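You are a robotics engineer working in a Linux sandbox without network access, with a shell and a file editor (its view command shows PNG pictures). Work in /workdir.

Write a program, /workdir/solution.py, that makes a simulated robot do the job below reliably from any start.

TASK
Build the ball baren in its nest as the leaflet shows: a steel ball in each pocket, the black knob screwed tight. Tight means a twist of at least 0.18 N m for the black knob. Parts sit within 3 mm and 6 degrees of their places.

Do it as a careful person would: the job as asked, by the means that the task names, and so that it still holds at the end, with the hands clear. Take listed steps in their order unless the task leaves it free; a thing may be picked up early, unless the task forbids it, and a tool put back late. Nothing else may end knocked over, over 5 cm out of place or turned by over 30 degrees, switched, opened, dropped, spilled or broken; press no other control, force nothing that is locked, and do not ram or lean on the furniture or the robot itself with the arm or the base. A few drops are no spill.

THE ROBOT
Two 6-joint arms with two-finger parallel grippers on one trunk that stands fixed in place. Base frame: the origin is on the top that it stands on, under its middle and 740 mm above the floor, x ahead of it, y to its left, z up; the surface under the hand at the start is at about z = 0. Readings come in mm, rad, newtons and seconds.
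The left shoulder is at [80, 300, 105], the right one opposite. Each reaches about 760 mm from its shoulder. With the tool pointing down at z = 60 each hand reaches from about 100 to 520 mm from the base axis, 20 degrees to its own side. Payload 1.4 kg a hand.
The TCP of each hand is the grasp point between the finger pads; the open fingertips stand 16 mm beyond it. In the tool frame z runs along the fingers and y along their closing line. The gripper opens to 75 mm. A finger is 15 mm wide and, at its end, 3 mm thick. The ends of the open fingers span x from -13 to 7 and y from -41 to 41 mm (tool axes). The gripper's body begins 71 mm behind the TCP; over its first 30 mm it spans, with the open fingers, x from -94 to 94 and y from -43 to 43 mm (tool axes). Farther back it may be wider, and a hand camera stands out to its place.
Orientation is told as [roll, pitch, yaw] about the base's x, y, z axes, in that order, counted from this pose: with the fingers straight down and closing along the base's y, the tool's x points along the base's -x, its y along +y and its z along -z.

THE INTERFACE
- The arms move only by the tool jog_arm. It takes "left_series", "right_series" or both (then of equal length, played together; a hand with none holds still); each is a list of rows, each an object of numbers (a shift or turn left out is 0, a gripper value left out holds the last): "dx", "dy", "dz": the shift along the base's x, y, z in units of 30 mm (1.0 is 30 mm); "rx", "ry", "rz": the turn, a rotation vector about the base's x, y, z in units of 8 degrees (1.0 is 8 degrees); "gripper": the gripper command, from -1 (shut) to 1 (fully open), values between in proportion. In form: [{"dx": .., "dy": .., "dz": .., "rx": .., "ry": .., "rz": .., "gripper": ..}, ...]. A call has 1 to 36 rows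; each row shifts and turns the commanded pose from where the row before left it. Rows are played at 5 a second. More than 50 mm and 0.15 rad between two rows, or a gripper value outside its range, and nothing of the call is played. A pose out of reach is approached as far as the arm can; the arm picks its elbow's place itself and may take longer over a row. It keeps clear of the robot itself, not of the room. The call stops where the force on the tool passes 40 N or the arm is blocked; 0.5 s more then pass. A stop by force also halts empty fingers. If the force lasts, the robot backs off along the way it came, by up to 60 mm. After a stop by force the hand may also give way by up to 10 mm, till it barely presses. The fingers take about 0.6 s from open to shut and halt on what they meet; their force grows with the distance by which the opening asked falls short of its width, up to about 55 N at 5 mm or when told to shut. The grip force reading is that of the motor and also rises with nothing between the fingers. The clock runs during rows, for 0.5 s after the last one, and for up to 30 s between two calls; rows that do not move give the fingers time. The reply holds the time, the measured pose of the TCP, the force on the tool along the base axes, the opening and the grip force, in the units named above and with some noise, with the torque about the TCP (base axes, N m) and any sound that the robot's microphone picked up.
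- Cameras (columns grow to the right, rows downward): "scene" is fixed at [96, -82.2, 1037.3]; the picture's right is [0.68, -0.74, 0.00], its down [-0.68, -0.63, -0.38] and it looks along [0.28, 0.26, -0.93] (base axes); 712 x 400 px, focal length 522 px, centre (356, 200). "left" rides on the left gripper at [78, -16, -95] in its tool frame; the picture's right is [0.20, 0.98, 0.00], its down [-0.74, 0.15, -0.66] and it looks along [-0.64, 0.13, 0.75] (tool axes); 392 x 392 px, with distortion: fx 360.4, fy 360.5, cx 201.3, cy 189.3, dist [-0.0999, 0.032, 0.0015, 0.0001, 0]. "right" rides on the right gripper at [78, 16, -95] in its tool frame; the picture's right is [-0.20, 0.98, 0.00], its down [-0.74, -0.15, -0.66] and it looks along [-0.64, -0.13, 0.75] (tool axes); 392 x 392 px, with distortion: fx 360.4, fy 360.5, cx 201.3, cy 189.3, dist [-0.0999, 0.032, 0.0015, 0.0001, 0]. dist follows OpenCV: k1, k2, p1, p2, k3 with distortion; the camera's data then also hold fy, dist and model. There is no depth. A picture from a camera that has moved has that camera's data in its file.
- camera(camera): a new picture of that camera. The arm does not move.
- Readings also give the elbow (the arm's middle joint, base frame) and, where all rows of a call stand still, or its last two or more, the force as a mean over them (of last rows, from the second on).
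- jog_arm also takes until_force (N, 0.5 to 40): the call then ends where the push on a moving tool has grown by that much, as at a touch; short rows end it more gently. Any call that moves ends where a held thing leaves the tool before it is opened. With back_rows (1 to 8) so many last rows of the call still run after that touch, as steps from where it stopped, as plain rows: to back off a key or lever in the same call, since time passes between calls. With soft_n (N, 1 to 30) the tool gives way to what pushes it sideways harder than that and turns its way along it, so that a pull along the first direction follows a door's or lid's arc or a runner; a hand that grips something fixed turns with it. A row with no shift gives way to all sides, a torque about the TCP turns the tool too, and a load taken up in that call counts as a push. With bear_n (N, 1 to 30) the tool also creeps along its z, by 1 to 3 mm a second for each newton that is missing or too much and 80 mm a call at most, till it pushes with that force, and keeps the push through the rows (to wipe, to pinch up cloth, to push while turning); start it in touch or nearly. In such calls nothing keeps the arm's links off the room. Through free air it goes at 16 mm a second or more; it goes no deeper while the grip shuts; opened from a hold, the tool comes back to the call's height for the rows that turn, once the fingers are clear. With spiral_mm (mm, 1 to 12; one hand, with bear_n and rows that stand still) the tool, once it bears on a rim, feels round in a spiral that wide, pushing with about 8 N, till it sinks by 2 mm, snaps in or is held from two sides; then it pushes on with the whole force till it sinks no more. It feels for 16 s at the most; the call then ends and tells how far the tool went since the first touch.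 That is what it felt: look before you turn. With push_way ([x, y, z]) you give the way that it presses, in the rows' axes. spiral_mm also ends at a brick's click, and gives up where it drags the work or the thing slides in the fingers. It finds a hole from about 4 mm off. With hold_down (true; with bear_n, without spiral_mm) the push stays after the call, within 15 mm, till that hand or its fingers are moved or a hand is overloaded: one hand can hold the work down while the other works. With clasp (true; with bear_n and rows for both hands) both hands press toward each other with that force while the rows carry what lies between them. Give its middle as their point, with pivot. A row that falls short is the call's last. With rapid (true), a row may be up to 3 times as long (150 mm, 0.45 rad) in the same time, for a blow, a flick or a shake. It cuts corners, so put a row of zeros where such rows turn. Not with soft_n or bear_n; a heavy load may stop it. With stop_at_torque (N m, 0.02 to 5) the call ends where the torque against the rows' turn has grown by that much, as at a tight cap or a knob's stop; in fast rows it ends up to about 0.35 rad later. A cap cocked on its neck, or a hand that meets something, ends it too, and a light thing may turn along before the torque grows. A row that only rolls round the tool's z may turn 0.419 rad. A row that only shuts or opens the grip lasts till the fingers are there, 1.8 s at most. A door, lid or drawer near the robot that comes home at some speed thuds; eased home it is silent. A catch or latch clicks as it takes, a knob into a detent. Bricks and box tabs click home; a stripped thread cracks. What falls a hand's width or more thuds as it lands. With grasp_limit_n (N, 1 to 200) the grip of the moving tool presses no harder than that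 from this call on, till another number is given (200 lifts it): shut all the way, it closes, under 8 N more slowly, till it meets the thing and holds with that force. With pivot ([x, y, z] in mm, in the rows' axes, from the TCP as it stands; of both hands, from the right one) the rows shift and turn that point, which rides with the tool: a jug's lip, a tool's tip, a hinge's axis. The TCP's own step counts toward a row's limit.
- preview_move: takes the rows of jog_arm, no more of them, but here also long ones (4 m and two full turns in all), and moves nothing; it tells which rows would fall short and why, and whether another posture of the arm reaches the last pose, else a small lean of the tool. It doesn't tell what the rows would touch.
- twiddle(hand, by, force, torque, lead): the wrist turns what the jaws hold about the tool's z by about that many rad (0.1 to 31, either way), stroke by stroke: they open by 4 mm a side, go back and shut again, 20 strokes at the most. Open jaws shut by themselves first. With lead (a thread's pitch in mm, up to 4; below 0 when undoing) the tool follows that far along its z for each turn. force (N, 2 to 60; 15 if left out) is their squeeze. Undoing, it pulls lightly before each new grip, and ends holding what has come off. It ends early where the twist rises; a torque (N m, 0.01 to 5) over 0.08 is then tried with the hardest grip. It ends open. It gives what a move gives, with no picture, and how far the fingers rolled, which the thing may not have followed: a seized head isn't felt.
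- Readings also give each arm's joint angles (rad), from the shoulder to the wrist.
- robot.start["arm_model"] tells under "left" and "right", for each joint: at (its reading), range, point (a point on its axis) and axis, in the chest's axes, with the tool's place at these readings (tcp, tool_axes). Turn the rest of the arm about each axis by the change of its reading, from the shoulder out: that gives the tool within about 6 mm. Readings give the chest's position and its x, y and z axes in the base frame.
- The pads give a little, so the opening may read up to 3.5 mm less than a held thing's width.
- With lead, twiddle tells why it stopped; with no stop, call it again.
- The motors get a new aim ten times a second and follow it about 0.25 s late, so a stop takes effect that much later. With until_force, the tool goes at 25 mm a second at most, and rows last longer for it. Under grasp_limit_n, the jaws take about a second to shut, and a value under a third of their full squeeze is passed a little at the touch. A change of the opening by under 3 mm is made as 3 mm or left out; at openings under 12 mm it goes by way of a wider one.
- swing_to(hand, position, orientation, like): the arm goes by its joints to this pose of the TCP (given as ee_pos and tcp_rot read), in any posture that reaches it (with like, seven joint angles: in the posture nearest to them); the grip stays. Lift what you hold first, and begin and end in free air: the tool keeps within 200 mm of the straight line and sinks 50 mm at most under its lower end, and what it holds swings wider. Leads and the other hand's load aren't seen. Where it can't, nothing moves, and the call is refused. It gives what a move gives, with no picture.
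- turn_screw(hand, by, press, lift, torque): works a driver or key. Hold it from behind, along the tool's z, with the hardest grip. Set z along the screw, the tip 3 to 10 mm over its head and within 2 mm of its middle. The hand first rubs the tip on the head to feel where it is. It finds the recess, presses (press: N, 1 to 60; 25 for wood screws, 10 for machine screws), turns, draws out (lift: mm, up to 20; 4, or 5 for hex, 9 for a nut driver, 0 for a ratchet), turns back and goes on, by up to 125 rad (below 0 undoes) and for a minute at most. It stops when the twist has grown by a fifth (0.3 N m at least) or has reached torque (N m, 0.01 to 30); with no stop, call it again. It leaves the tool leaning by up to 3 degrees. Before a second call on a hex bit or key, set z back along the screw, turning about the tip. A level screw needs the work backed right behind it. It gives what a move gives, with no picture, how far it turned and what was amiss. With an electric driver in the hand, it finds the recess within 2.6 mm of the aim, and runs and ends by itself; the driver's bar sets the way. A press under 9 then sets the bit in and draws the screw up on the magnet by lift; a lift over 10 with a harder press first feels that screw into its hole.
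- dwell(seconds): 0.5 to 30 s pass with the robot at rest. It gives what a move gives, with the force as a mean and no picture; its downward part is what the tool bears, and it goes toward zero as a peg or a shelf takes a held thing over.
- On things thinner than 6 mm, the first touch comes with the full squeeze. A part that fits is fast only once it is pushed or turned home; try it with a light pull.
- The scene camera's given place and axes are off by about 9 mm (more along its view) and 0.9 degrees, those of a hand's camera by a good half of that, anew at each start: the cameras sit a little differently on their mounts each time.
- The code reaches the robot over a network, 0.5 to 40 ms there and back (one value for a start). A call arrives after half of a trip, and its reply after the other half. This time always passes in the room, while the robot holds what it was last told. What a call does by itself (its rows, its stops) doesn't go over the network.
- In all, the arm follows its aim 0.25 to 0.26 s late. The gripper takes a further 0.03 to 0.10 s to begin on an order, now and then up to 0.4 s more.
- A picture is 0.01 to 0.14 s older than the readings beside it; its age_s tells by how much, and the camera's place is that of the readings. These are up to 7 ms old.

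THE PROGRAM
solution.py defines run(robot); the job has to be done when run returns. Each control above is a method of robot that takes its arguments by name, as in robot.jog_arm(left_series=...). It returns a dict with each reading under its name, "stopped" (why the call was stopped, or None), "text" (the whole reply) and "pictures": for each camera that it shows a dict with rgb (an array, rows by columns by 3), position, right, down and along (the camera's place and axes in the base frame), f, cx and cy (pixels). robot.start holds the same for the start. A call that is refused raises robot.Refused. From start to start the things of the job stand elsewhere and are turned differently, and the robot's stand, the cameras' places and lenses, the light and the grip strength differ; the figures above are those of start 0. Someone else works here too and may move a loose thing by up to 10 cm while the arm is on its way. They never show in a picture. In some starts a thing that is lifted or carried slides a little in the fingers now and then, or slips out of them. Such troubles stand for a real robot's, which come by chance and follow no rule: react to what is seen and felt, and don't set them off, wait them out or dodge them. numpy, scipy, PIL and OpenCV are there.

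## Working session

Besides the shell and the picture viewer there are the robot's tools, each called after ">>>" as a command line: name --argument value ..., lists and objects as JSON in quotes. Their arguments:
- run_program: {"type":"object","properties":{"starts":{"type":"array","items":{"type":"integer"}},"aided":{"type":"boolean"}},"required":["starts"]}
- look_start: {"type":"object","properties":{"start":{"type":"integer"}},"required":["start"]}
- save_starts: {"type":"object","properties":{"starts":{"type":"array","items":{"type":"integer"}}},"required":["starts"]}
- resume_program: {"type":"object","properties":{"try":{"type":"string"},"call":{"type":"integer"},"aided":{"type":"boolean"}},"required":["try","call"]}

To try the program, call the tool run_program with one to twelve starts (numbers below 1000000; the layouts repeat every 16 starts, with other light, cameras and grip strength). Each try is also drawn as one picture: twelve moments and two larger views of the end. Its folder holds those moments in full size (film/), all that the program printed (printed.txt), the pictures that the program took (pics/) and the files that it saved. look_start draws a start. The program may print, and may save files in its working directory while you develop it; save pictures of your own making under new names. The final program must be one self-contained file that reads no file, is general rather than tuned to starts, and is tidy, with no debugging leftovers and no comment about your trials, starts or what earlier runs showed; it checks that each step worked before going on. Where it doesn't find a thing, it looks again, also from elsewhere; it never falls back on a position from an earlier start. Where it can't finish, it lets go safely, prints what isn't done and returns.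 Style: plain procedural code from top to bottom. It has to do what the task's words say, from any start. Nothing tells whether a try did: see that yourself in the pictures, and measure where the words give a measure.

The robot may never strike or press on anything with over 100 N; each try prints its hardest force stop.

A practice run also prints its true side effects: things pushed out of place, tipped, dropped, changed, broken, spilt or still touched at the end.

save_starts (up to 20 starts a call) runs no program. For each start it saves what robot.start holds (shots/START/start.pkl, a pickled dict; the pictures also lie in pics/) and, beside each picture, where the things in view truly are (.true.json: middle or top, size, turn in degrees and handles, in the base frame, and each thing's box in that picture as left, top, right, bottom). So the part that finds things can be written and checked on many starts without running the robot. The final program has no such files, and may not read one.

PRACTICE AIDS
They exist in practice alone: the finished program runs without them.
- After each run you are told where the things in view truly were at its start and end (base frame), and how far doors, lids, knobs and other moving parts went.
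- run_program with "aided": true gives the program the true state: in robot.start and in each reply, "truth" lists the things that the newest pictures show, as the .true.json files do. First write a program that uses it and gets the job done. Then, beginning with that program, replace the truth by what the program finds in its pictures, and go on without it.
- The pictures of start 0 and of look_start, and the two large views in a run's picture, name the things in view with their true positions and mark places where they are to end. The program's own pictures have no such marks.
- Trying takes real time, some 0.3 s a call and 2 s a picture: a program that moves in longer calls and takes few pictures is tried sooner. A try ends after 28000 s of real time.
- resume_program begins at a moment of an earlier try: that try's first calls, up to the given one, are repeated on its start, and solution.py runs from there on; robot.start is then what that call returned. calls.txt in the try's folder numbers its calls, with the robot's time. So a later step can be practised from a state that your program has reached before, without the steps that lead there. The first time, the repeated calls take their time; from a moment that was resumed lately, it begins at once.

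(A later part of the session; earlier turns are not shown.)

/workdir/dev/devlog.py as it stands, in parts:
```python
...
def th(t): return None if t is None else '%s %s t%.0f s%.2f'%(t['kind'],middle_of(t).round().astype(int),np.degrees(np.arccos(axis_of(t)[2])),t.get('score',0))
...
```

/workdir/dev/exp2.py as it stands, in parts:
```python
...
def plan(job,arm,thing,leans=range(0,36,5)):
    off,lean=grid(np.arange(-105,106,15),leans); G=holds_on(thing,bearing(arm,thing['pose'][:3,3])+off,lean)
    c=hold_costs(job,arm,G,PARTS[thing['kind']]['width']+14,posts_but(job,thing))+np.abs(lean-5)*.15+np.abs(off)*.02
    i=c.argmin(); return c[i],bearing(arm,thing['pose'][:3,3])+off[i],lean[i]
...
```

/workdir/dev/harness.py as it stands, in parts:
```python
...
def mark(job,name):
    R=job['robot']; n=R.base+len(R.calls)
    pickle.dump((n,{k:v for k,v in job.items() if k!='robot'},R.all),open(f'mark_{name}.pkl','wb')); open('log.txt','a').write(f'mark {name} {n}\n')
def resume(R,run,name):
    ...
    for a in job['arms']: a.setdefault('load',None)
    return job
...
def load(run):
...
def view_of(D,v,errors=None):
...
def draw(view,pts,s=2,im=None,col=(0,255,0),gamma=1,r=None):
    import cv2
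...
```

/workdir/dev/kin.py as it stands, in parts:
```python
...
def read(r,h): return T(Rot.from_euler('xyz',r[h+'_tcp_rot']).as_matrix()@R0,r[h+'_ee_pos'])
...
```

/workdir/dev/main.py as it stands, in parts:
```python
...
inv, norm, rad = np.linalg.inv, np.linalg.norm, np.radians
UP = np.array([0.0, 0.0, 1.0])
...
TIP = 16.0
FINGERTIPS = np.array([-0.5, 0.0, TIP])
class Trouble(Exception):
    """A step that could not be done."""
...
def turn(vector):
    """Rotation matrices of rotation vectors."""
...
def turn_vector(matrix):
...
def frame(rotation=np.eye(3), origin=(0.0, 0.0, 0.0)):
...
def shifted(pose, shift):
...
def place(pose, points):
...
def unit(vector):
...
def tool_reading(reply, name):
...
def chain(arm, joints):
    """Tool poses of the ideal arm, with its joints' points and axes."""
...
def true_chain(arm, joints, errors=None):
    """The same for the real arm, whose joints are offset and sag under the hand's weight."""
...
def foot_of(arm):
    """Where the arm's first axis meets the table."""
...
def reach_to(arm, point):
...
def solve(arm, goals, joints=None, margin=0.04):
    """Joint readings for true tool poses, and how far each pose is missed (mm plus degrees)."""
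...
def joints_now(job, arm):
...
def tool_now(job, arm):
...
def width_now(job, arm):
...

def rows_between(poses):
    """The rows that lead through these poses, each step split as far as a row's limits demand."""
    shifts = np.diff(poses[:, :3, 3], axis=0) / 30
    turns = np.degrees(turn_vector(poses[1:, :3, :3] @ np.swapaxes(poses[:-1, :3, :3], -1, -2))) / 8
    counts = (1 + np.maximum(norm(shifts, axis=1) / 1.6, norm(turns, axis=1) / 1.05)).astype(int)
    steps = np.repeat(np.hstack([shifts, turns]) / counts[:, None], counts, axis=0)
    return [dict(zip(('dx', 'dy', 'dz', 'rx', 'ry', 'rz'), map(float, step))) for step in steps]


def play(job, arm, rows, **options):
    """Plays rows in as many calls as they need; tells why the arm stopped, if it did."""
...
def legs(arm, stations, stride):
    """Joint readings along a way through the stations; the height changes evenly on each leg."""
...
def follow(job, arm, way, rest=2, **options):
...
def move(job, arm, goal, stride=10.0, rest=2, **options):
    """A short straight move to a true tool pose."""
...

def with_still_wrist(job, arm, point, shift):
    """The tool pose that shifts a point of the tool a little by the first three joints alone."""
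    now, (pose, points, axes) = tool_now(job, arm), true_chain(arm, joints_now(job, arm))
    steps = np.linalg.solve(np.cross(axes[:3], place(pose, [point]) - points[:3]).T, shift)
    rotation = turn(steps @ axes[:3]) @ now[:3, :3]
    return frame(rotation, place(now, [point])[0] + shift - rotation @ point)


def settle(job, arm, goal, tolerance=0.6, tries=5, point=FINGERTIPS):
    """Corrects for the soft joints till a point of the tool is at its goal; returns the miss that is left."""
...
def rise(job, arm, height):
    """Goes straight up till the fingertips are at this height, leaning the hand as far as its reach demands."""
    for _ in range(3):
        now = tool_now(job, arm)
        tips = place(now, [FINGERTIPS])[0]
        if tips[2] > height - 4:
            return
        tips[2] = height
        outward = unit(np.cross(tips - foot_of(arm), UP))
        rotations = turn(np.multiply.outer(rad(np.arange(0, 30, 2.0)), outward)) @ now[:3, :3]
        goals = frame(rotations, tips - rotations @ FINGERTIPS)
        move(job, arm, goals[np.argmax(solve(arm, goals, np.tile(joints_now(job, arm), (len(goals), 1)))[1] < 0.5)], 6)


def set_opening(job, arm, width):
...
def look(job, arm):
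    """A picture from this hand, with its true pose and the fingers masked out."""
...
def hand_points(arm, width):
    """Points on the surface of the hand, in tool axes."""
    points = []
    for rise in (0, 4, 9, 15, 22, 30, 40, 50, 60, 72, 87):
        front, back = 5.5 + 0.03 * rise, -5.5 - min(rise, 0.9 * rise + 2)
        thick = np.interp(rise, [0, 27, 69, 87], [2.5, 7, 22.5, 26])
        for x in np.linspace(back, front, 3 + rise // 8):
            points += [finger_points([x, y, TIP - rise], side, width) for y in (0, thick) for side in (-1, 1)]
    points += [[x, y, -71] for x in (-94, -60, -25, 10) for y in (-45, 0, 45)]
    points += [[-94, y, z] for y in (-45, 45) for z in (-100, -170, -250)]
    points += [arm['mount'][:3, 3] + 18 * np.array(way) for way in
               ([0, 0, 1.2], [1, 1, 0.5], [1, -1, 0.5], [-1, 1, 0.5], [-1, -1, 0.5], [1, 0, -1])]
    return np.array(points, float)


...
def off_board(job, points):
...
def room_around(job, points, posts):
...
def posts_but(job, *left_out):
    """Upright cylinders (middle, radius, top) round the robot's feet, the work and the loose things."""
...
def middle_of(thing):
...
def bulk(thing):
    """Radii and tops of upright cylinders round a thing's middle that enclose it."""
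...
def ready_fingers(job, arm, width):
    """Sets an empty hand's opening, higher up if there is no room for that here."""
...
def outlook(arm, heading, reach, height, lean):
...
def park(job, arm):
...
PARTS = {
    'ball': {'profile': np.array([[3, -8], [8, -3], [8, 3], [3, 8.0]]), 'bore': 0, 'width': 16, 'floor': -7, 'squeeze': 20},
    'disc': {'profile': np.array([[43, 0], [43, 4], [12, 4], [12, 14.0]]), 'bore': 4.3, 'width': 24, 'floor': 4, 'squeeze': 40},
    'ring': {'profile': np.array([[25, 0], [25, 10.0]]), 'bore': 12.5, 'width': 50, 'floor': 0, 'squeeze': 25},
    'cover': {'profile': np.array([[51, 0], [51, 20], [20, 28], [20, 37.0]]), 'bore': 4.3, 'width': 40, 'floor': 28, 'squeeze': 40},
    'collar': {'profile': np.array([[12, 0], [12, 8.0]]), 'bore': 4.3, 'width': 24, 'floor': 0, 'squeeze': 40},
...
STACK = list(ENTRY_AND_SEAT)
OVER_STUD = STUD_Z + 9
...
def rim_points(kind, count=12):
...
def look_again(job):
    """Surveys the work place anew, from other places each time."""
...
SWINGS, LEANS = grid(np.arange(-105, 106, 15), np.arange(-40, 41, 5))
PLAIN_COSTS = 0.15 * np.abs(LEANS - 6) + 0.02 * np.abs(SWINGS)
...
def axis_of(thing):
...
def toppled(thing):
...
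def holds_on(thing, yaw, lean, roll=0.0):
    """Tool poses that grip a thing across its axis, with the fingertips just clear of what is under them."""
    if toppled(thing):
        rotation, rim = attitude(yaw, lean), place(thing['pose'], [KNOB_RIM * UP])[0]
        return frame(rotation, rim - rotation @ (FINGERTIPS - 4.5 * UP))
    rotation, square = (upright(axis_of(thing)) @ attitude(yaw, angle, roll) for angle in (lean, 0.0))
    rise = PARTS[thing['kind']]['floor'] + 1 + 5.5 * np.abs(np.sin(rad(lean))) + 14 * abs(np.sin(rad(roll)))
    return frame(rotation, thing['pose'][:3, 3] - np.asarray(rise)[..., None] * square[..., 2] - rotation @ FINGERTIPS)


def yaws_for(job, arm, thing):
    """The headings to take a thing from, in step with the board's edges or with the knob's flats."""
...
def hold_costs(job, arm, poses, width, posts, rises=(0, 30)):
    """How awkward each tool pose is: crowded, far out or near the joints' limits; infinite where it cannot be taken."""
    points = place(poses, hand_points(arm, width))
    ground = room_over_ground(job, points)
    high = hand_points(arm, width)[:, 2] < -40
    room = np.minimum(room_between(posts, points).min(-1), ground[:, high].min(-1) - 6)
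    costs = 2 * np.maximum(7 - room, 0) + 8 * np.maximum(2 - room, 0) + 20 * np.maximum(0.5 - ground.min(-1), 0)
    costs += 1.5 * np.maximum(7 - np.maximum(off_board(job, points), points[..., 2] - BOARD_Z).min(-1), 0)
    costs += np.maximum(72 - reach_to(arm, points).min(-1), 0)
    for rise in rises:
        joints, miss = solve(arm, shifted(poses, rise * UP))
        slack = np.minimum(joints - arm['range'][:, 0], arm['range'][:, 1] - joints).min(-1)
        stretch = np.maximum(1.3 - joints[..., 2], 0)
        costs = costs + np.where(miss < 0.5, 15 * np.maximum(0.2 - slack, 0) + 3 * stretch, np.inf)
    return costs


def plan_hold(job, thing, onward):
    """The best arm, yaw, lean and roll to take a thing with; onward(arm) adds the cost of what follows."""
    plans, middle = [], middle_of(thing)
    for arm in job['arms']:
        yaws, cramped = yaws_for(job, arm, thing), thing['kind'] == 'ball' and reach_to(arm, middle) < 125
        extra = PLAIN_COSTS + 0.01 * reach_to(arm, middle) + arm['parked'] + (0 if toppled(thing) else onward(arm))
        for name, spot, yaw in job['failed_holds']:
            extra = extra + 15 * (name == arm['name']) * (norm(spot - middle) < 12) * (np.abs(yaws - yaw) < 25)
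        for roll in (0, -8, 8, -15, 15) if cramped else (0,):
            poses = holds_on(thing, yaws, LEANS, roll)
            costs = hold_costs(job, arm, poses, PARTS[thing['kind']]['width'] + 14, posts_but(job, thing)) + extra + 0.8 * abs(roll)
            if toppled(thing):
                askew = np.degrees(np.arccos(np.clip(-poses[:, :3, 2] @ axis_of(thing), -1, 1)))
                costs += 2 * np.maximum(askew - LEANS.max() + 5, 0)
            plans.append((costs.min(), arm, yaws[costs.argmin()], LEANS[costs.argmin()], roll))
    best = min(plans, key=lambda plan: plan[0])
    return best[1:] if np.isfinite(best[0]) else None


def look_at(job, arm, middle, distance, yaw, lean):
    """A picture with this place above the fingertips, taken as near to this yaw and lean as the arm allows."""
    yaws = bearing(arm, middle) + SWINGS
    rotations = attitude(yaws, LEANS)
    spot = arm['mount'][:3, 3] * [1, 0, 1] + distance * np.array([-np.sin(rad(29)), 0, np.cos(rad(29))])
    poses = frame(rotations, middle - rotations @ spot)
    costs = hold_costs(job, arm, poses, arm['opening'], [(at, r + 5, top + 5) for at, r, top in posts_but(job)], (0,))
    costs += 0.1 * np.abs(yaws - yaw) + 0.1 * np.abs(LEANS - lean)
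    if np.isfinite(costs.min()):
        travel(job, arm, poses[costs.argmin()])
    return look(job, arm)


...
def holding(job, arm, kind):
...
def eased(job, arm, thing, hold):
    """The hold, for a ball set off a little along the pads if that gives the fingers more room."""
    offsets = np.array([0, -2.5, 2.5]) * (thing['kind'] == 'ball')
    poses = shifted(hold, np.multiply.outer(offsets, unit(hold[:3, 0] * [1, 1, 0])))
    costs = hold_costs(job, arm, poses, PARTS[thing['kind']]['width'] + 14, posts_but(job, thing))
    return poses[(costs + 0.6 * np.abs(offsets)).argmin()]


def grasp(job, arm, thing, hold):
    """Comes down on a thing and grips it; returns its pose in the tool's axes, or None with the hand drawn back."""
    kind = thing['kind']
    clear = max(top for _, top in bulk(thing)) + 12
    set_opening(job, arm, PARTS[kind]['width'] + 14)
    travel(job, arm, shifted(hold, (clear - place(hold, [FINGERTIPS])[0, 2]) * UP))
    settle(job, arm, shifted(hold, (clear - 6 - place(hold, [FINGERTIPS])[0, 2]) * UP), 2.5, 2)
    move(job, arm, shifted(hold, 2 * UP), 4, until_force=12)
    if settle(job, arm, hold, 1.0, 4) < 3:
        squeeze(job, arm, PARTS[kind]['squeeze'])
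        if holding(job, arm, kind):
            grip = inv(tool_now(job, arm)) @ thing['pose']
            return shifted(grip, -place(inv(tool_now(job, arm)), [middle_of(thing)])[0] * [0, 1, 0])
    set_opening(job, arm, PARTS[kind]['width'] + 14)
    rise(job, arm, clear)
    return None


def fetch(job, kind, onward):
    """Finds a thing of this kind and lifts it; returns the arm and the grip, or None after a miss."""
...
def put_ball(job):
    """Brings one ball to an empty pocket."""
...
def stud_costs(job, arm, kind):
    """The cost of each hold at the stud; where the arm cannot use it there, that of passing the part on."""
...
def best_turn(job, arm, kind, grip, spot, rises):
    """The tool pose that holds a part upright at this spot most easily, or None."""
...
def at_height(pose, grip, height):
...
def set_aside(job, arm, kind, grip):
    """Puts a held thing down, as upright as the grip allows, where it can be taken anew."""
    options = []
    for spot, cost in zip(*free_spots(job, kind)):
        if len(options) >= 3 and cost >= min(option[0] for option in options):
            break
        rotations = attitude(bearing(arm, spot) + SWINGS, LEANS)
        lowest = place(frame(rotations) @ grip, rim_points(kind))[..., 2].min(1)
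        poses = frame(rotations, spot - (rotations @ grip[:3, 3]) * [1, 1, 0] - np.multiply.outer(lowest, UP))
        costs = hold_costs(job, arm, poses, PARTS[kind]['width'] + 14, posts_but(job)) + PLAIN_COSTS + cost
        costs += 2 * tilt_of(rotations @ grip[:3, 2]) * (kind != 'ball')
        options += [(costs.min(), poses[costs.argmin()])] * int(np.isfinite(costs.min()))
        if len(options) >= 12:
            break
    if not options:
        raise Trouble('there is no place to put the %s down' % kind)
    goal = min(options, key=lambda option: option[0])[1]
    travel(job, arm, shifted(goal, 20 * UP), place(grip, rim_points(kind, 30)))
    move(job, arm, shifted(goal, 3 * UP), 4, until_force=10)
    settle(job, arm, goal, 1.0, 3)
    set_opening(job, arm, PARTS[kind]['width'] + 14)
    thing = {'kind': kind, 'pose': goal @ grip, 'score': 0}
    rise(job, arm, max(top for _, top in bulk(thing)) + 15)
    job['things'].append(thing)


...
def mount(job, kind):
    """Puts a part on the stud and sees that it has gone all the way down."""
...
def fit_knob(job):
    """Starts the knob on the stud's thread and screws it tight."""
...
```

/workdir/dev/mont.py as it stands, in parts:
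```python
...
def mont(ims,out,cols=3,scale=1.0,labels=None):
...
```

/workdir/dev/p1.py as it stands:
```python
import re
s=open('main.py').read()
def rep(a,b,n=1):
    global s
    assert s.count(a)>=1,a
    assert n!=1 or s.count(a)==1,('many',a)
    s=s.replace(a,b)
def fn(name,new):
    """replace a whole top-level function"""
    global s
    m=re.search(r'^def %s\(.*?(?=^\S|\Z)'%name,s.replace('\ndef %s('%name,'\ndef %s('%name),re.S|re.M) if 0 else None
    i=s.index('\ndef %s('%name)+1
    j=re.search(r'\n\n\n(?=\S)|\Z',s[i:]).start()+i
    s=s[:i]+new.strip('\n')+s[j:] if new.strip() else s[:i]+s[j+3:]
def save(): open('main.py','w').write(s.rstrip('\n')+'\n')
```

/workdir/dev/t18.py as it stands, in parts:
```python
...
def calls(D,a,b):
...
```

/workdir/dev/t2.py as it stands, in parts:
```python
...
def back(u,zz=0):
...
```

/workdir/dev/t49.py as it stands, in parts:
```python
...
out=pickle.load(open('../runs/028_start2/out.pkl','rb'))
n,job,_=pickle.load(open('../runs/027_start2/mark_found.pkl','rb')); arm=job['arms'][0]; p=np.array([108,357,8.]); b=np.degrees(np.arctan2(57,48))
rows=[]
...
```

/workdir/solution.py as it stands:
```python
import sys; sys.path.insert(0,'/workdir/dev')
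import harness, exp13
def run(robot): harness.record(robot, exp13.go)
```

```bash
cd /workdir/dev; cat > e.py <<'E'
exec(open('p1.py').read())
fn('rows_between','''
def rows_between(poses, size=1.0):
    """The rows that lead through these poses, each step split as far as a row's limits demand."""
    shifts = np.diff(poses[:, :3, 3], axis=0) / 30
    turns = np.degrees(turn_vector(poses[1:, :3, :3] @ np.swapaxes(poses[:-1, :3, :3], -1, -2))) / 8
    counts = (1 + np.maximum(norm(shifts, axis=1) / 1.6, norm(turns, axis=1) / 1.05) / size).astype(int)
    steps = np.repeat(np.hstack([shifts, turns]) / counts[:, None], counts, axis=0)
    return [dict(zip(('dx', 'dy', 'dz', 'rx', 'ry', 'rz'), map(float, step))) for step in steps]
''')
fn('travel','''
def crowding(arm, poses):
    """How far the hand comes into the space round its arm's foot where it may meet the arm (mm)."""
    return np.maximum(100 - reach_to(arm, place(poses, hand_points(arm, 40))).min(-1), 0)


def outward(arm, poses):
    return unit((poses[..., :3, 3] - foot_of(arm)) * [1, 1, 0])


def clear_way(job, arm, goal, load, spare):
    """The stations of the lowest way to a true tool pose that keeps the hand and its load clear."""
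    here, there = joints_now(job, arm), solve(arm, goal)[0]
    ends = true_chain(arm, np.array([here, there]))[0]
    points, posts = np.vstack([hand_points(arm, width_now(job, arm)), np.reshape(load, (-1, 3))]), posts_but(job)
    need = min(spare, room_around(job, place(ends, points), posts).min() - 1)
    lowest, best = ends[:, 2, 3].min(), None
    for height in np.arange(lowest, max(lowest + 1, 200), 15):
        lifts = np.maximum(height - ends[:, 2, 3], 0)
        aside = np.minimum(crowding(arm, ends), lifts)[:, None] * outward(arm, ends)
        over = solve(arm, shifted(ends, aside + lifts[:, None] * UP), np.array([here, there]))[0]
        stations = np.array([here, *over[lifts > 1], there])
        room = room_around(job, place(true_chain(arm, legs(arm, stations, 10))[0], points), posts)
        worst = min(room.min() - need, room[len(room) // 2].min() - spare if len(room) > 12 else 0)
        if best is None or worst > best[0]:
            best = (worst, stations)
        if worst >= 0:
            break
    return best[1]


def travel(job, arm, goal, load=()):
    """Goes to a true tool pose, once more with more room if it fell short; tells whether it is there."""
    for other in job['arms']:
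        if other is not arm and not other['parked']:
            park(job, other)
    arm['parked'] = False
    for spare in (10.0, 30.0):
        follow(job, arm, legs(arm, clear_way(job, arm, goal, load, spare), 30))
        if norm(tool_now(job, arm)[:3, 3] - goal[:3, 3]) < 15:
            return True
    return False


def allowed(job, arm, pose, lift):
    """Whether the robot lets the hand come down from lift (mm) to this pose, where that is close to its body."""
    if not crowding(arm, pose) and norm(place(pose, hand_points(arm, 40))[:, :2], axis=1).min() > 90:
        return True
    pose = shifted(pose, -3 * outward(arm, pose))
    stations = [shifted(pose, lift * UP + 60 * outward(arm, pose)), shifted(pose, lift * UP), pose]
    poses = chain(arm, legs(arm, np.vstack([joints_now(job, arm), solve(arm, np.array(stations))[0]]), 60))[0]
    poses = np.array([tool_reading(job['reply'], arm['name']), *poses[-1:0:-3][::-1]])
    return 'short' not in job['robot'].preview_move(**{arm['name'] + '_series': rows_between(poses, 4)[:36]})['text']


def cheapest(job, arm, poses, costs, lift=0):
    """The index of the cheapest of these tool poses that the robot allows, or None."""
    return next((i for i in np.argsort(costs)[:40] if np.isfinite(costs[i]) and allowed(job, arm, poses[i], lift)), None)
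''')
rep("        outward = unit(np.cross(tips - foot_of(arm), UP))\n        rotations = turn(np.multiply.outer(rad(np.arange(0, 30, 2.0)), outward))","        hinge = unit(np.cross(tips - foot_of(arm), UP))\n        rotations = turn(np.multiply.outer(rad(np.arange(0, 30, 2.0)), hinge))")
rep("    costs += np.maximum(72 - reach_to(arm, points).min(-1), 0)\n","    costs += 0.5 * np.maximum(crowding(arm, poses) - 20, 0)\n")
fn('plan_hold','''
def plan_hold(job, thing, onward):
    """The best arm, yaw, lean and roll to take a thing with; onward(arm) adds the cost of what follows."""
    plans, kind, middle = [], thing['kind'], middle_of(thing)
    for arm in job['arms']:
        rolls = (0, -8, 8, -15, 15) if kind == 'ball' and reach_to(arm, middle) < 125 else (0,)
        yaws, leans = (np.tile(angles, len(rolls)) for angles in (yaws_for(job, arm, thing), LEANS))
        rolls = np.repeat(rolls, len(LEANS))
        poses = holds_on(thing, yaws, leans, rolls)
        costs = hold_costs(job, arm, poses, PARTS[kind]['width'] + 14, posts_but(job, thing))
        costs += np.resize(PLAIN_COSTS + (0 if toppled(thing) else onward(arm)), len(costs))
        costs += 0.01 * reach_to(arm, middle) + arm['parked']
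        if kind == 'ball':
            costs += 3 * np.maximum(place(inv(poses), [middle])[:, 0, 2] + 4.5 - TIP, 0)
        if toppled(thing):
            askew = np.degrees(np.arccos(np.clip(-poses[:, :3, 2] @ axis_of(thing), -1, 1)))
            costs += 2 * np.maximum(askew - LEANS.max() + 5, 0)
        for name, spot, yaw in job['failed_holds']:
            costs += 15 * (name == arm['name']) * (norm(spot - middle) < 12) * (np.abs(yaws - yaw) < 25)
        best = cheapest(job, arm, poses, costs, 30)
        if best is not None:
            plans.append((costs[best], arm, yaws[best], leans[best], rolls[best]))
    return min(plans, key=lambda plan: plan[0])[1:] if plans else None
''')
rep("+ 14 * abs(np.sin(rad(roll)))","+ 14 * np.abs(np.sin(rad(roll)))")
rep('''    if np.isfinite(costs.min()):
        travel(job, arm, poses[costs.argmin()])
    return look''','''    best = cheapest(job, arm, poses, costs)
    if best is not None:
        travel(job, arm, poses[best])
    return look''')
fn('grasp','''
def grasp(job, arm, thing, hold):
    """Comes down on a thing and grips it; returns its pose in the tool's axes, or None with the hand drawn back."""
    kind = thing['kind']
    clear = max(top for _, top in bulk(thing)) + 12
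    ready_fingers(job, arm, PARTS[kind]['width'] + 14)
    if not travel(job, arm, shifted(hold, (clear - place(hold, [FINGERTIPS])[0, 2]) * UP)):
        return None
    settle(job, arm, shifted(hold, (clear - 6 - place(hold, [FINGERTIPS])[0, 2]) * UP), 2.5, 2)
    move(job, arm, shifted(hold, 2 * UP), 4, until_force=12)
    if settle(job, arm, hold, 1.0, 4) < 3:
        squeeze(job, arm, PARTS[kind]['squeeze'], 14 * abs(hold[2, 1]) * (kind == 'ball'))
        if holding(job, arm, kind):
            grip = inv(tool_now(job, arm)) @ thing['pose']
            return shifted(grip, -place(inv(tool_now(job, arm)), [middle_of(thing)])[0] * [0, 1, 0])
    set_opening(job, arm, PARTS[kind]['width'] + 14)
    rise(job, arm, clear)
    return None
''')
fn('squeeze','''
def squeeze(job, arm, force, sink=0.0):
    """Shuts the grip; a rolled hand sinks meanwhile, since its lower finger rises as it closes."""
    arm['opening'] = 0.0
    if sink > 0.5:
        play(job, arm, [{'dz': -sink / 30}, {}])
    play(job, arm, [{'gripper': -1.0}] + [{}] * 5, grasp_limit_n=force)
''')
rep('''        options += [(costs.min(), poses[costs.argmin()])] * int(np.isfinite(costs.min()))
''','''        best = cheapest(job, arm, poses, costs, 30)
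        if best is not None:
            options.append((costs[best], poses[best]))
''')
rep('''    if not options:
        raise Trouble('there is no place to put the %s down' % kind)
    goal = min(options, key=lambda option: option[0])[1]
    travel(job, arm, shifted(goal, 20 * UP), place(grip, rim_points(kind, 30)))
''','''    for _, goal in sorted(options, key=lambda option: option[0]):
        if travel(job, arm, shifted(goal, 20 * UP), place(grip, rim_points(kind, 30))):
            break
    else:
        raise Trouble('there is no place to put the %s down' % kind)
''')
save()
E
python e.py; grep -n "travel(" main.py | grep -v def | cut -c1-150
cat > exp14.py <<'E'
from devlog import *
def go(R):
    job=resume(R,'027_start2','found'); job['reply']=R.start; job['failed_holds']=[]
    job['things']=[t for t in job['things'] if t['kind']!='ball']
    M.look_again(job); print([th(t) for t in job['things']])
    b=[t for t in job['things'] if t['kind']=='ball' and norm(middle_of(t)[:2]-[108,357])<15]
    job['things']=b+[t for t in job['things'] if not any(t is x for x in b)]
    for _ in range(3):
        M.put_ball(job)
        if job['filled'].any(): break
E
sed -i 's/exp13/exp14/g' ../solution.py
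```

```text
608:    travel(job, arm, outlook(arm, 25 * arm['side'], 190, 165, 5))
709:        travel(job, arm, outlook(arm, heading * arm['side'], reach, height, lean))
718:            travel(job, arm, goal)
1164:        travel(job, arm, poses[best])
1212:    if not travel(job, arm, shifted(hold, (clear - place(hold, [FINGERTIPS])[0, 2]) * UP)):
1325:        travel(job, arm, shifted(goal, 25 * UP), place(grip, rim_points('ball')))
1458:        travel(job, arm, at_height(goal, grip, OVER_STUD), place(grip, rim_points(kind, 30)))
1529:        if travel(job, arm, shifted(goal, 20 * UP), place(grip, rim_points(kind, 30))):
1635:    travel(job, arm, at_height(goal, grip, OVER_STUD), place(grip, rim_points('knob', 30)))
1706:        travel(job, arm, knob @ inv(grip))
```

>>> resume_program --try "027_start2" --call 77 --aided true

```text
start 2: the program ran to its end; ended at 266 s after 132 calls; force stops 0; side effects: none; picture: runs/029_start2/film.png
truly, at the start (base frame, mm): steel ball middle [178.0, 200.0, 17.0], turned -80.0 degrees; steel ball middle [117.0, 179.0, 8.0], turned 28.0 degrees; steel ball middle [219.0, 290.0, 17.0], turned -55.0 degrees; steel ball middle [338.0, 377.0, 17.0], turned 120.0 degrees; steel ball middle [333.0, 415.0, 17.0], turned 13.0 degrees; steel ball middle [404.0, 345.0, 17.0], turned -114.0 degrees; steel ball middle [399.0, 403.0, 17.0], turned -112.0 degrees; white thrust disc middle [371.0, 180.0, 16.0], turned -95.0 degrees; beech cover middle [339.0, -61.0, 28.0], turned -173.0 degrees; brass collar middle [136.0, -36.0, 13.0], turned -166.0 degrees; black knob middle [192.0, -116.0, 25.0], turned -141.0 degrees; yellow t-shirt middle [372.0, -397.0, 35.0], its own corners (two of the hem, then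 the upper outer ends) [[295.0, -404.0, 5.0], [367.0, -395.0, 6.0], [423.0, -498.0, 5.0], [318.0, -322.0, 5.0]], the middle of its top edge [458.0, -421.0, 9.0], 21% lying open; washing tub middle [370.0, -410.0, 43.0], turned -90.0 degrees; ball baren leaflet middle [545.0, 95.0, 133.0], turned -91.0 degrees; baren work board middle [275.0, 90.0, 10.0], turned -90.0 degrees; ball plate middle [250.0, 90.0, 44.0], turned -90.0 degrees
truly, at the end (base frame, mm): steel ball middle [178.0, 200.0, 17.0], turned -80.0 degrees; steel ball middle [117.0, 179.0, 8.0], turned 28.0 degrees; steel ball middle [126.0, 363.0, 8.0], turned 58.0 degrees; steel ball middle [219.0, 290.0, 17.0], turned -55.0 degrees; steel ball middle [338.0, 377.0, 17.0], turned 120.0 degrees; steel ball middle [333.0, 415.0, 17.0], turned 13.0 degrees; steel ball middle [404.0, 345.0, 17.0], turned -114.0 degrees; steel ball middle [399.0, 403.0, 17.0], turned -112.0 degrees; white thrust disc middle [371.0, 180.0, 16.0], turned -95.0 degrees; red cushion ring middle [244.0, 442.0, 11.0], turned -66.0 degrees; beech cover middle [339.0, -61.0, 28.0], turned -173.0 degrees; brass collar middle [136.0, -36.0, 13.0], turned -166.0 degrees; black knob middle [192.0, -116.0, 25.0], turned -141.0 degrees; yellow t-shirt middle [372.0, -397.0, 35.0], its own corners (two of the hem, then the upper outer ends) [[295.0, -404.0, 5.0], [367.0, -395.0, 6.0], [423.0, -498.0, 5.0], [318.0, -322.0, 5.0]], the middle of its top edge [458.0, -421.0, 9.0], 21% lying open; washing tub middle [370.0, -410.0, 43.0], turned -90.0 degrees; ball plate middle [250.0, 90.0, 44.0], turned -90.0 degrees
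126 look_again ['disc', 'ring', 'cover', 'collar', 'knob', 'ball', 'ball', 'ball', 'ball', 'ball', 'ball', 'ball', 'ball']
['disc [354 170  16] t0 s1.11', 'ring [233 437  12] t13 s1.15', 'cover [318 -70  28] t0 s0.97', 'collar [116 -40  13] t0 s1.01', 'knob [ 169 -123   24] t0 s0.90', 'ball [320 408  17] t0 s0.84', 'ball [110 360   8] t0 s0.83', 'ball [202 285  17] t0 s0.82', 'ball [390 338  17] t0 s0.82', 'ball [388 395  17] t0 s0.80', 'ball [ 98 178   8] t0 s0.80', 'ball [160 198  17] t0 s0.79', 'ball [20 48  8] t0 s0.24']
170 play ['left hand out of reach, approached as far as the arm can']
171 play ['left hand out of reach, approached as far as the arm can']
172 play ['left hand out of reach, approached as far as the arm can']
172 grasp ball None w30.5
186 grasp ball None w30.5
207 play ['left hand out of reach, approached as far as the arm can']
208 play ['left hand out of reach, approached as far as the arm can']
209 play ['left hand out of reach, approached as far as the arm can']
209 grasp ball None w30.5
cpu 25 s
```

```bash
cd /workdir; cut -c1-200 runs/029_start2/log.txt
```

```text
126 take_stock disc [354 170  16] t0 s1.11; ring [233 437  12] t13 s1.15; cover [318 -70  28] t0 s0.97; collar [116 -40  13] t0 s1.01; knob [ 169 -123   24] t0 s0.90; ball [320 408  17] t0 s0.84; ball
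126 look_again ['disc', 'ring', 'cover', 'collar', 'knob', 'ball', 'ball', 'ball', 'ball', 'ball', 'ball', 'ball', 'ball']
157 plan_hold ball left yaw 14 lean -10 roll -15
164 examine left True ball [111 359   8] t0 s1.23 err [-1.5  0.1 -0. ] t0
165 plan_hold ball left yaw -1 lean 0 roll -15
169 play stopped in row 15 (left hand): the force on the tool changed by as much as 
169 settle 9.3
170 play ['left hand out of reach, approached as far as the arm can']
171 play ['left hand out of reach, approached as far as the arm can']
172 play ['left hand out of reach, approached as far as the arm can']
172 grasp ball None w30.5
173 plan_hold ball left yaw -1 lean 0 roll -15
179 examine left True ball [111 359   8] t0 s1.17 err [-2.1  0.3 -0. ] t0
180 plan_hold ball left yaw -1 lean 0 roll -15
185 play stopped in row 16 (left hand): the force on the tool changed by as much as 
185 settle 8.7
186 grasp ball None w30.5
193 plan_hold ball left yaw -1 lean -5 roll -15
199 examine left True ball [111 359   8] t0 s1.19 err [-2.1  0.5 -0. ] t0
201 plan_hold ball left yaw -1 lean 0 roll -15
206 play stopped in row 16 (left hand): the force on the tool changed by as much as 
206 settle 9.5
207 play ['left hand out of reach, approached as far as the arm can']
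208 play ['left hand out of reach, approached as far as the arm can']
209 play ['left hand out of reach, approached as far as the arm can']
209 grasp ball None w30.5
```

```bash
cd /workdir/dev; cat > t48.py <<'E'
from t18 import *
D=load('029_start2'); job=dict(D['job']); arm=job['arms'][0]
for i in range(86,97):
    k,kw,r=D['calls'][i]
    calls(D,i,i+1)
    if k!='jog_arm': continue
    job['reply']=r; T=tool_now(job,arm); pts=place(T,hand_points(arm,30)); print('     tips',place(T,[FINGERTIPS])[0],'board room',np.maximum(off_board(job,pts),pts[:,2]-9).min().round(1),[r[x] for x in r if 'reach' in x],r['left_ft_torque'])
t={'kind':'ball','pose':frame(origin=[111,359,8])}; h=holds_on(t,-1,0,-15); print(place(h,[FINGERTIPS]),off_board(job,t['pose'][:3,3]),job['plate'][:3,3],foot_of(arm))
print([ (t['centre']) for c in D['calls'][86:97] for t in c[2].get('truth') or [] if 'board' in t['name']])
E
python t48.py | cut -c1-250; python - <<'E'
import sys; sys.path.insert(0,'/workdir/dev')
from t18 import *
D=load('029_start2'); print([v['call'] for v in D['views']][-8:])
mont([draw(view_of(D,v),[],1,gamma=.7) for v in D['views'][-4:]],'/tmp/m.png',4,1.0)
E
```

```text
86 camera
87 preview_move
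88 l 204.3 18 [ -3.1 -18.7  15.2] [114.9 381.2  41.3] [0.9 3.1 0.8] 30.5 0.0 None []
     tips [112.5 358.2  28. ] board room 14.3 [] [-0.02, 0.05, 0.04]
89 l 205.5 3 [-1.1 -0.1 -5.7] [113.6 378.8  35.5] [0.  3.1 1.2] 30.5 0.0 None []
     tips [111.  355.9  22. ] board room 8.4 [] [0.01, 0.04, 0.07]
90 l 207.2 6 [  0.2   2.2 -14.3] [112.8 379.5  23. ] [ 1.4 -0.5  3.7] 30.5 0.1 None []
     tips [110.3 356.6   9.6] board room 2.3 [] [-0.06, 0.0, 0.09]
91 l 210.8 19 [ 2.6  3.5 -9.3] [109.3 379.1  21.1] [ 1.2  2.3 -0.1] 30.5 0.0 stopped in row 15 (left hand): the force on the tool changed by as much as was asked; the commanded pose now lies on the row's line, as far along as the tool got ['stopped i
     tips [105.  354.6  11.8] board room 2.4 [] [0.01, 0.07, -0.01]
92 l 211.8 5 [-0.   0.  16.3] [110.5 380.8  25.4] [ 0.3 -0.5 -2.3] 30.5 0.0 None []
     tips [106.4 356.3  15.8] board room 5.4 ["row 2 (row 2: the arm would meet the robot's body; short by 4.0 mm and 0.0 rad)"] [0.1, -0.03, 0.03]
93 l 212.5 4 [-0.  -0.  12.2] [110.6 380.4  26.6] [ 0.3 -0.1 -1.7] 30.5 0.1 None []
     tips [106.5 356.   17. ] board room 6.5 ["row 1 (row 1: the arm would meet the robot's body; short by 5.0 mm and 0.0 rad)"] [0.05, -0.03, 0.02]
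94 l 213.3 4 [ 0.1  0.  11. ] [110.5 380.4  27.1] [ 1.7 -0.5 -2.8] 30.5 0.0 None []
     tips [106.4 356.   17.5] board room 6.6 ["row 1 (row 1: the arm would meet the robot's body; short by 5.0 mm and 0.0 rad)"] [0.06, -0.03, -0.03]
95 preview_move
96 preview_move
[[111.  358.4   5.7]] 10.655738397204459 [231.5  83.4  23. ] [ 60.3 300.1   0. ]
[]
[47, 49, 84, 87, 99, 102, 119, 122]
```

View /tmp/m.png

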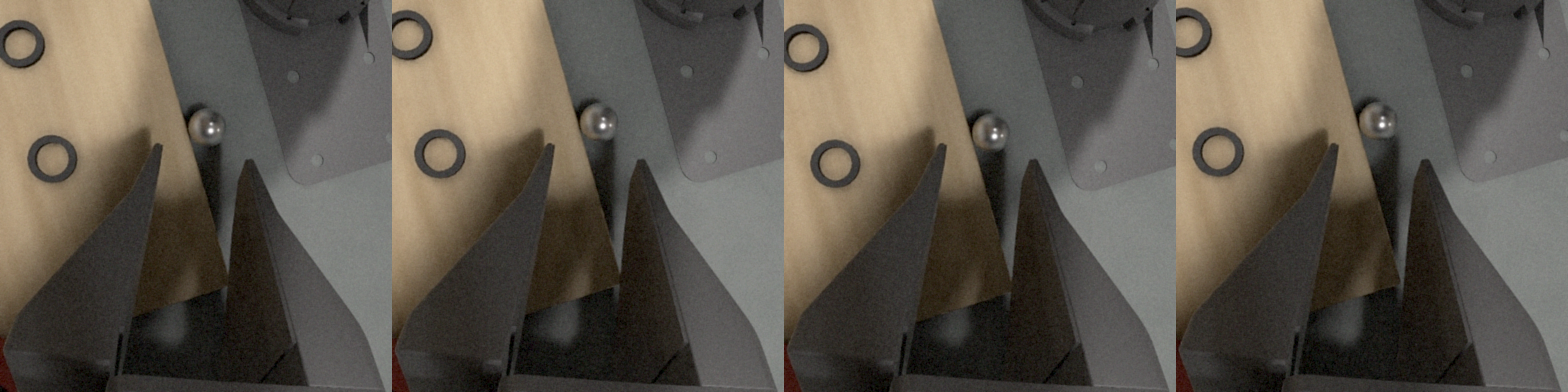

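```bash
cd /workdir/dev; cat > e.py <<'E'
exec(open('p1.py').read())
fn('with_still_wrist','''
def with_still_wrist(job, arm, point, shift):
    """The tool pose that shifts a point of the tool a little, by the first three joints alone where they can do it."""
    now, (pose, points, axes) = tool_now(job, arm), true_chain(arm, joints_now(job, arm))
    steps = np.linalg.solve(np.cross(axes[:3], place(pose, [point]) - points[:3]).T, shift)
    rotation = turn(steps @ axes[:3] * (np.abs(steps).max() < 0.012 * norm(shift))) @ now[:3, :3]
    return frame(rotation, place(now, [point])[0] + shift - rotation @ point)
''')
rep("for rise in (0, 4, 9, 15, 22, 30,","for rise in (0, 3, 6, 9, 13, 17, 22, 30,")
rep("offsets = np.array([0, -2.5, 2.5])","offsets = np.array([0, -2, 2, -3.3, 3.3])")
save()
E
python e.py; python - <<'E'
from t18 import *
D=load('029_start2'); job=dict(D['job']); arm=job['arms'][0]
for reach in (80,100,130,170,250,350,450):
  for z in (10,80):
    out=[]
    for ln in (-20,0,20):
        q,m=solve(arm,outlook(arm,0,reach,z,ln)); pose,points,axes=true_chain(arm,q)
        J=np.cross(axes[:3],place(pose,[FINGERTIPS])-points[:3]).T; out.append(round(float(np.abs(inv(J)).max()),4))
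    print(reach,z,out)
E
```

```text
80 10 [0.0305, 0.3175, 0.0175]
80 80 [0.0249, 0.0357, 0.399]
100 10 [0.0189, 0.0483, 0.0306]
100 80 [0.0165, 0.0202, 0.0492]
130 10 [0.0121, 0.0183, 0.0964]
130 80 [0.011, 0.0123, 0.0196]
170 10 [0.0083, 0.0103, 0.0155]
170 80 [0.0077, 0.0081, 0.0102]
250 10 [0.0051, 0.0057, 0.0064]
250 80 [0.0048, 0.0049, 0.0051]
350 10 [0.0043, 0.0037, 0.0039]
350 80 [0.0045, 0.004, 0.0038]
450 10 [0.006, 0.005, 0.0039]
450 80 [0.0059, 0.0059, 0.0042]
```

>>> resume_program --try "027_start2" --call 77 --aided true

```text
start 2: the program ran to its end; ended at 229 s after 102 calls; force stops 0; side effects: none; picture: runs/030_start2/film.png
truly, at the start (base frame, mm): steel ball middle [178.0, 200.0, 17.0], turned -80.0 degrees; steel ball middle [117.0, 179.0, 8.0], turned 28.0 degrees; steel ball middle [219.0, 290.0, 17.0], turned -55.0 degrees; steel ball middle [338.0, 377.0, 17.0], turned 120.0 degrees; steel ball middle [333.0, 415.0, 17.0], turned 13.0 degrees; steel ball middle [404.0, 345.0, 17.0], turned -114.0 degrees; steel ball middle [399.0, 403.0, 17.0], turned -112.0 degrees; white thrust disc middle [371.0, 180.0, 16.0], turned -95.0 degrees; beech cover middle [339.0, -61.0, 28.0], turned -173.0 degrees; brass collar middle [136.0, -36.0, 13.0], turned -166.0 degrees; black knob middle [192.0, -116.0, 25.0], turned -141.0 degrees; yellow t-shirt middle [372.0, -397.0, 35.0], its own corners (two of the hem, then the upper outer ends) [[295.0, -404.0, 5.0], [367.0, -395.0, 6.0], [423.0, -498.0, 5.0], [318.0, -322.0, 5.0]], the middle of its top edge [458.0, -421.0, 9.0], 21% lying open; washing tub middle [370.0, -410.0, 43.0], turned -90.0 degrees; ball baren leaflet middle [545.0, 95.0, 133.0], turned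 -91.0 degrees; baren work board middle [275.0, 90.0, 10.0], turned -90.0 degrees; ball plate middle [250.0, 90.0, 44.0], turned -90.0 degrees
truly, at the end (base frame, mm): steel ball middle [178.0, 200.0, 17.0], turned -80.0 degrees; steel ball middle [117.0, 179.0, 8.0], turned 28.0 degrees; steel ball middle [273.0, 67.0, 20.0], turned -8.0 degrees; steel ball middle [219.0, 290.0, 17.0], turned -55.0 degrees; steel ball middle [404.0, 345.0, 17.0], turned -115.0 degrees; steel ball middle [399.0, 403.0, 17.0], turned -112.0 degrees; white thrust disc middle [371.0, 180.0, 16.0], turned -95.0 degrees; beech cover middle [339.0, -61.0, 28.0], turned -173.0 degrees; brass collar middle [136.0, -36.0, 13.0], turned -166.0 degrees; black knob middle [192.0, -116.0, 25.0], turned -141.0 degrees; ball plate middle [250.0, 90.0, 44.0], turned -90.0 degrees; baren work board middle [275.0, 90.0, 10.0], turned -90.0 degrees; yellow t-shirt middle [372.0, -397.0, 35.0], its own corners (two of the hem, then the upper outer ends) [[295.0, -404.0, 5.0], [367.0, -395.0, 6.0], [423.0, -498.0, 5.0], [318.0, -322.0, 5.0]], the middle of its top edge [458.0, -421.0, 9.0], 21% lying open; washing tub middle [370.0, -410.0, 43.0], turned -90.0 degrees; ball baren leaflet middle [545.0, 95.0, 133.0], turned -91.0 degrees
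126 look_again ['disc', 'ring', 'cover', 'collar', 'knob', 'ball', 'ball', 'ball', 'ball', 'ball', 'ball', 'ball']
['disc [354 170  16] t0 s1.11', 'ring [233 437  12] t14 s1.16', 'cover [319 -70  28] t0 s0.96', 'collar [116 -40  13] t0 s1.01', 'knob [ 169 -123   24] t0 s0.89', 'ball [320 408  17] t0 s0.84', 'ball [110 360   8] t0 s0.83', 'ball [390 335  17] t0 s0.82', 'ball [388 395  17] t0 s0.81', 'ball [ 98 178   8] t0 s0.81', 'ball [160 198  17] t0 s0.80', 'ball [202 285  17] t0 s0.78']
cpu 18 s
```

```bash
cd /workdir; tail -n +3 runs/030_start2/log.txt | cut -c1-200 
```

```text
154 plan_hold ball left yaw 14 lean -10 roll -15
161 examine left True ball [111 359   8] t0 s1.21 err [-1.7  0.3 -0. ] t0
163 plan_hold ball left yaw -1 lean 0 roll -15
172 grasp ball [-4.7  0.  12.2] w14.9
179 read_pockets ..---..- [231.4  83.1]
```

```bash
cd /workdir/dev; grep mark ../runs/027_start16/log.txt ../runs/027_start11/log.txt; cat > exp15.py <<'E'
from devlog import *
import re
RUN,MARK,DROPS='027_start16','balls',{'disc':(52,200,45),'ring':(36,100,48),'cover':(62,270,50),'collar':(18,0,63),'knob':(36,90,58)}
def drop(job,kind,r,ang,z):
    for _ in range(4):
        taken=M.fetch(job,kind,lambda arm: stud_costs(job,arm,kind))
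        if taken: break
    arm,grip=taken; spot=job['plate'][:3,3]*[1,1,0]+[r*np.cos(rad(ang)),r*np.sin(rad(ang)),z]
    goal=best_turn(job,arm,kind,grip,spot,(0,))
    if goal is None:
        goal=tool_now(job,arm); goal=shifted(goal,spot-(goal@grip)[:3,3])
    travel(job,arm,at_height(goal,grip,OVER_STUD+5),place(grip,rim_points(kind,30))); settle(job,arm,at_height(goal,grip,OVER_STUD),1,3); move(job,arm,goal,5,until_force=12)
    set_opening(job,arm,PARTS[kind]['width']+8); rise(job,arm,100); M.look(job,arm)
    print('DROPPED',kind,[(t['centre'],t['tilt']) for t in job['robot'].truth if t['name'].endswith(kind)]); mark(job,'dropped_'+kind)
def go(R):
    job=resume(R,RUN,MARK)
    for kind in STACK[len(job['mounted']):]:
        if kind in DROPS and not MARK.endswith('dropped_'+kind): drop(job,kind,*DROPS[kind])
        M.fit_knob(job) if kind=='knob' else M.mount(job,kind)
        mark(job,kind)
    for arm in job['arms']: park(job,arm)
E
sed -i 's/exp14/exp15/g' ../solution.py
```

```text
../runs/027_start16/log.txt:mark found 77
../runs/027_start16/log.txt:mark balls 225
../runs/027_start16/log.txt:mark disc 250
../runs/027_start16/log.txt:mark ring 280
../runs/027_start16/log.txt:mark cover 309
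../runs/027_start16/log.txt:mark collar 338
../runs/027_start11/log.txt:mark found 77
../runs/027_start11/log.txt:mark balls 218
../runs/027_start11/log.txt:mark disc 248
../runs/027_start11/log.txt:mark ring 272
../runs/027_start11/log.txt:mark cover 302
../runs/027_start11/log.txt:mark collar 328
```

>>> resume_program --try "027_start16" --call 225 --aided true

```text
start 16: the program ran to its end; ended at 2187 s after 1454 calls; force stops 0; side effects: none; picture: runs/031_start16/film.png
truly, at the start (base frame, mm): steel ball middle [224.0, 239.0, 8.0], turned -55.0 degrees; steel ball middle [290.0, 263.0, 17.0], turned -90.0 degrees; steel ball middle [322.0, 314.0, 17.0], turned -113.0 degrees; steel ball middle [251.0, 285.0, 17.0], turned 150.0 degrees; steel ball middle [323.0, 203.0, 17.0], turned -148.0 degrees; steel ball middle [373.0, 342.0, 17.0], turned 34.0 degrees; steel ball middle [374.0, 446.0, 8.0], turned -168.0 degrees; steel ball middle [392.0, 378.0, 17.0], turned 176.0 degrees; white thrust disc middle [441.0, 199.0, 16.0], turned 177.0 degrees; red cushion ring middle [432.0, 452.0, 10.0], turned 104.0 degrees; brass collar middle [215.0, -45.0, 4.0], turned 78.0 degrees; black knob middle [157.0, 135.0, 16.0], turned -71.0 degrees; yellow t-shirt middle [472.0, -397.0, 35.0], its own corners (two of the hem, then the upper outer ends) [[395.0, -404.0, 5.0], [467.0, -395.0, 6.0], [523.0, -498.0, 5.0], [418.0, -322.0, 5.0]], the middle of its top edge [558.0, -421.0, 9.0], 21% lying open; washing tub middle [470.0, -410.0, 43.0], turned -90.0 degrees; ball plate middle [350.0, 90.0, 44.0], turned -90.0 degrees; baren work board middle [375.0, 90.0, 10.0], turned -90.0 degrees
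truly, at the end (base frame, mm): beech cover middle [351.0, 84.0, 42.0], turned -129.0 degrees; brass collar middle [351.0, 85.0, 64.0], turned -53.0 degrees; black knob middle [346.0, 127.0, 62.0], turned -72.0 degrees; ball plate middle [351.0, 85.0, 44.0], turned -90.0 degrees; baren work board middle [376.0, 85.0, 10.0], turned -90.0 degrees; yellow t-shirt middle [472.0, -397.0, 35.0], its own corners (two of the hem, then the upper outer ends) [[395.0, -404.0, 5.0], [467.0, -395.0, 6.0], [523.0, -498.0, 5.0], [418.0, -322.0, 5.0]], the middle of its top edge [558.0, -421.0, 9.0], 21% lying open; washing tub middle [470.0, -410.0, 43.0], turned -90.0 degrees; ball baren leaflet middle [640.0, 115.0, 133.0], turned -87.0 degrees
DROPPED disc [([285.0, 63.0, 26.0], 13)]
289 look_again ['disc', 'ring', 'cover', 'collar', 'knob']
DROPPED ring [([343.0, 127.0, 36.0], 1)]
388 look_again ['ring', 'cover', 'collar', 'knob']
405 measure_grip ring [-2.6  0.2  1.7] [-1.1 -0.2 -0.2]
DROPPED cover [([348.0, 22.0, 44.0], 20)]
498 look_again ['collar', 'knob']
500 find_on_stud None None 
549 look_again ['cover', 'collar', 'knob']
DROPPED collar [([368.0, 91.0, 64.0], 0)]
646 look_again ['collar', 'knob']
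663 measure_grip collar [ -0.7   0.3 -12.3] [ 0.2 31.   0.2]
670 set_aside left collar [282 193  19] t37 s0.00
707 play ['left hand out of reach, approached as far as the arm can']
DROPPED knob [([346.0, 127.0, 62.0], 179)]
778 look_again ['knob']
793 grasp knob None w56.7
799 examine left False knob [350 130  59] t180 s1.13 err [ 1.6  1.9 -3.1] t179
801 find_on_stud None None 
851 look_again ['knob']
859 examine left False knob [350 128  59] t180 s1.08 err [ 1.   4.7 -3.3] t179
861 find_on_stud None None 
909 look_again ['knob']
969 examine left False knob [ 52 -11  22] t97 s0.91 err [-298.5 -135.2  -40.1] t179
971 find_on_stud None None 
1021 look_again ['knob']
1029 examine left False knob [350 127  59] t180 s1.20 err [-0.9  3.  -3.2] t179
1031 find_on_stud None None 
1081 look_again ['knob']
1089 examine left False knob [349 128  59] t180 s1.09 err [-0.2  5.2 -3.2] t179
1091 find_on_stud None None 
1139 look_again ['knob']
1222 find_on_stud None None 
1271 look_again ['knob']
1279 examine left False knob [350 127  59] t180 s1.21 err [-1.5  3.2 -3.2] t179
1281 find_on_stud None None 
1331 look_again ['knob']
1342 examine left False knob [109 376  19] t60 s0.55 err [-239.3  252.2  -43.3] t179
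1344 find_on_stud None None 
1392 look_again ['knob']
1452 examine left False knob [46 -1 22] t97 s0.59 err [-307.2 -124.8  -40.1] t179
1454 find_on_stud None None 
1504 look_again ['knob']
1587 find_on_stud None None 
1636 look_again ['knob']
1679 find_on_stud None None 
Traceback (most recent call last):
  File "/workdir/dev/harness.py", line 31, in record
    try: fn(R)
         ~~^^^
  File "/workdir/dev/exp15.py", line 19, in go
    M.fit_knob(job) if kind=='knob' else M.mount(job,kind)
    ~~~~~~~~~~^^^^^
  File "/workdir/dev/main.py", line 1754, in fit_knob
    raise Trouble('the knob is not screwed tight')
main.Trouble: the knob is not screwed tight
cpu 313 s
```

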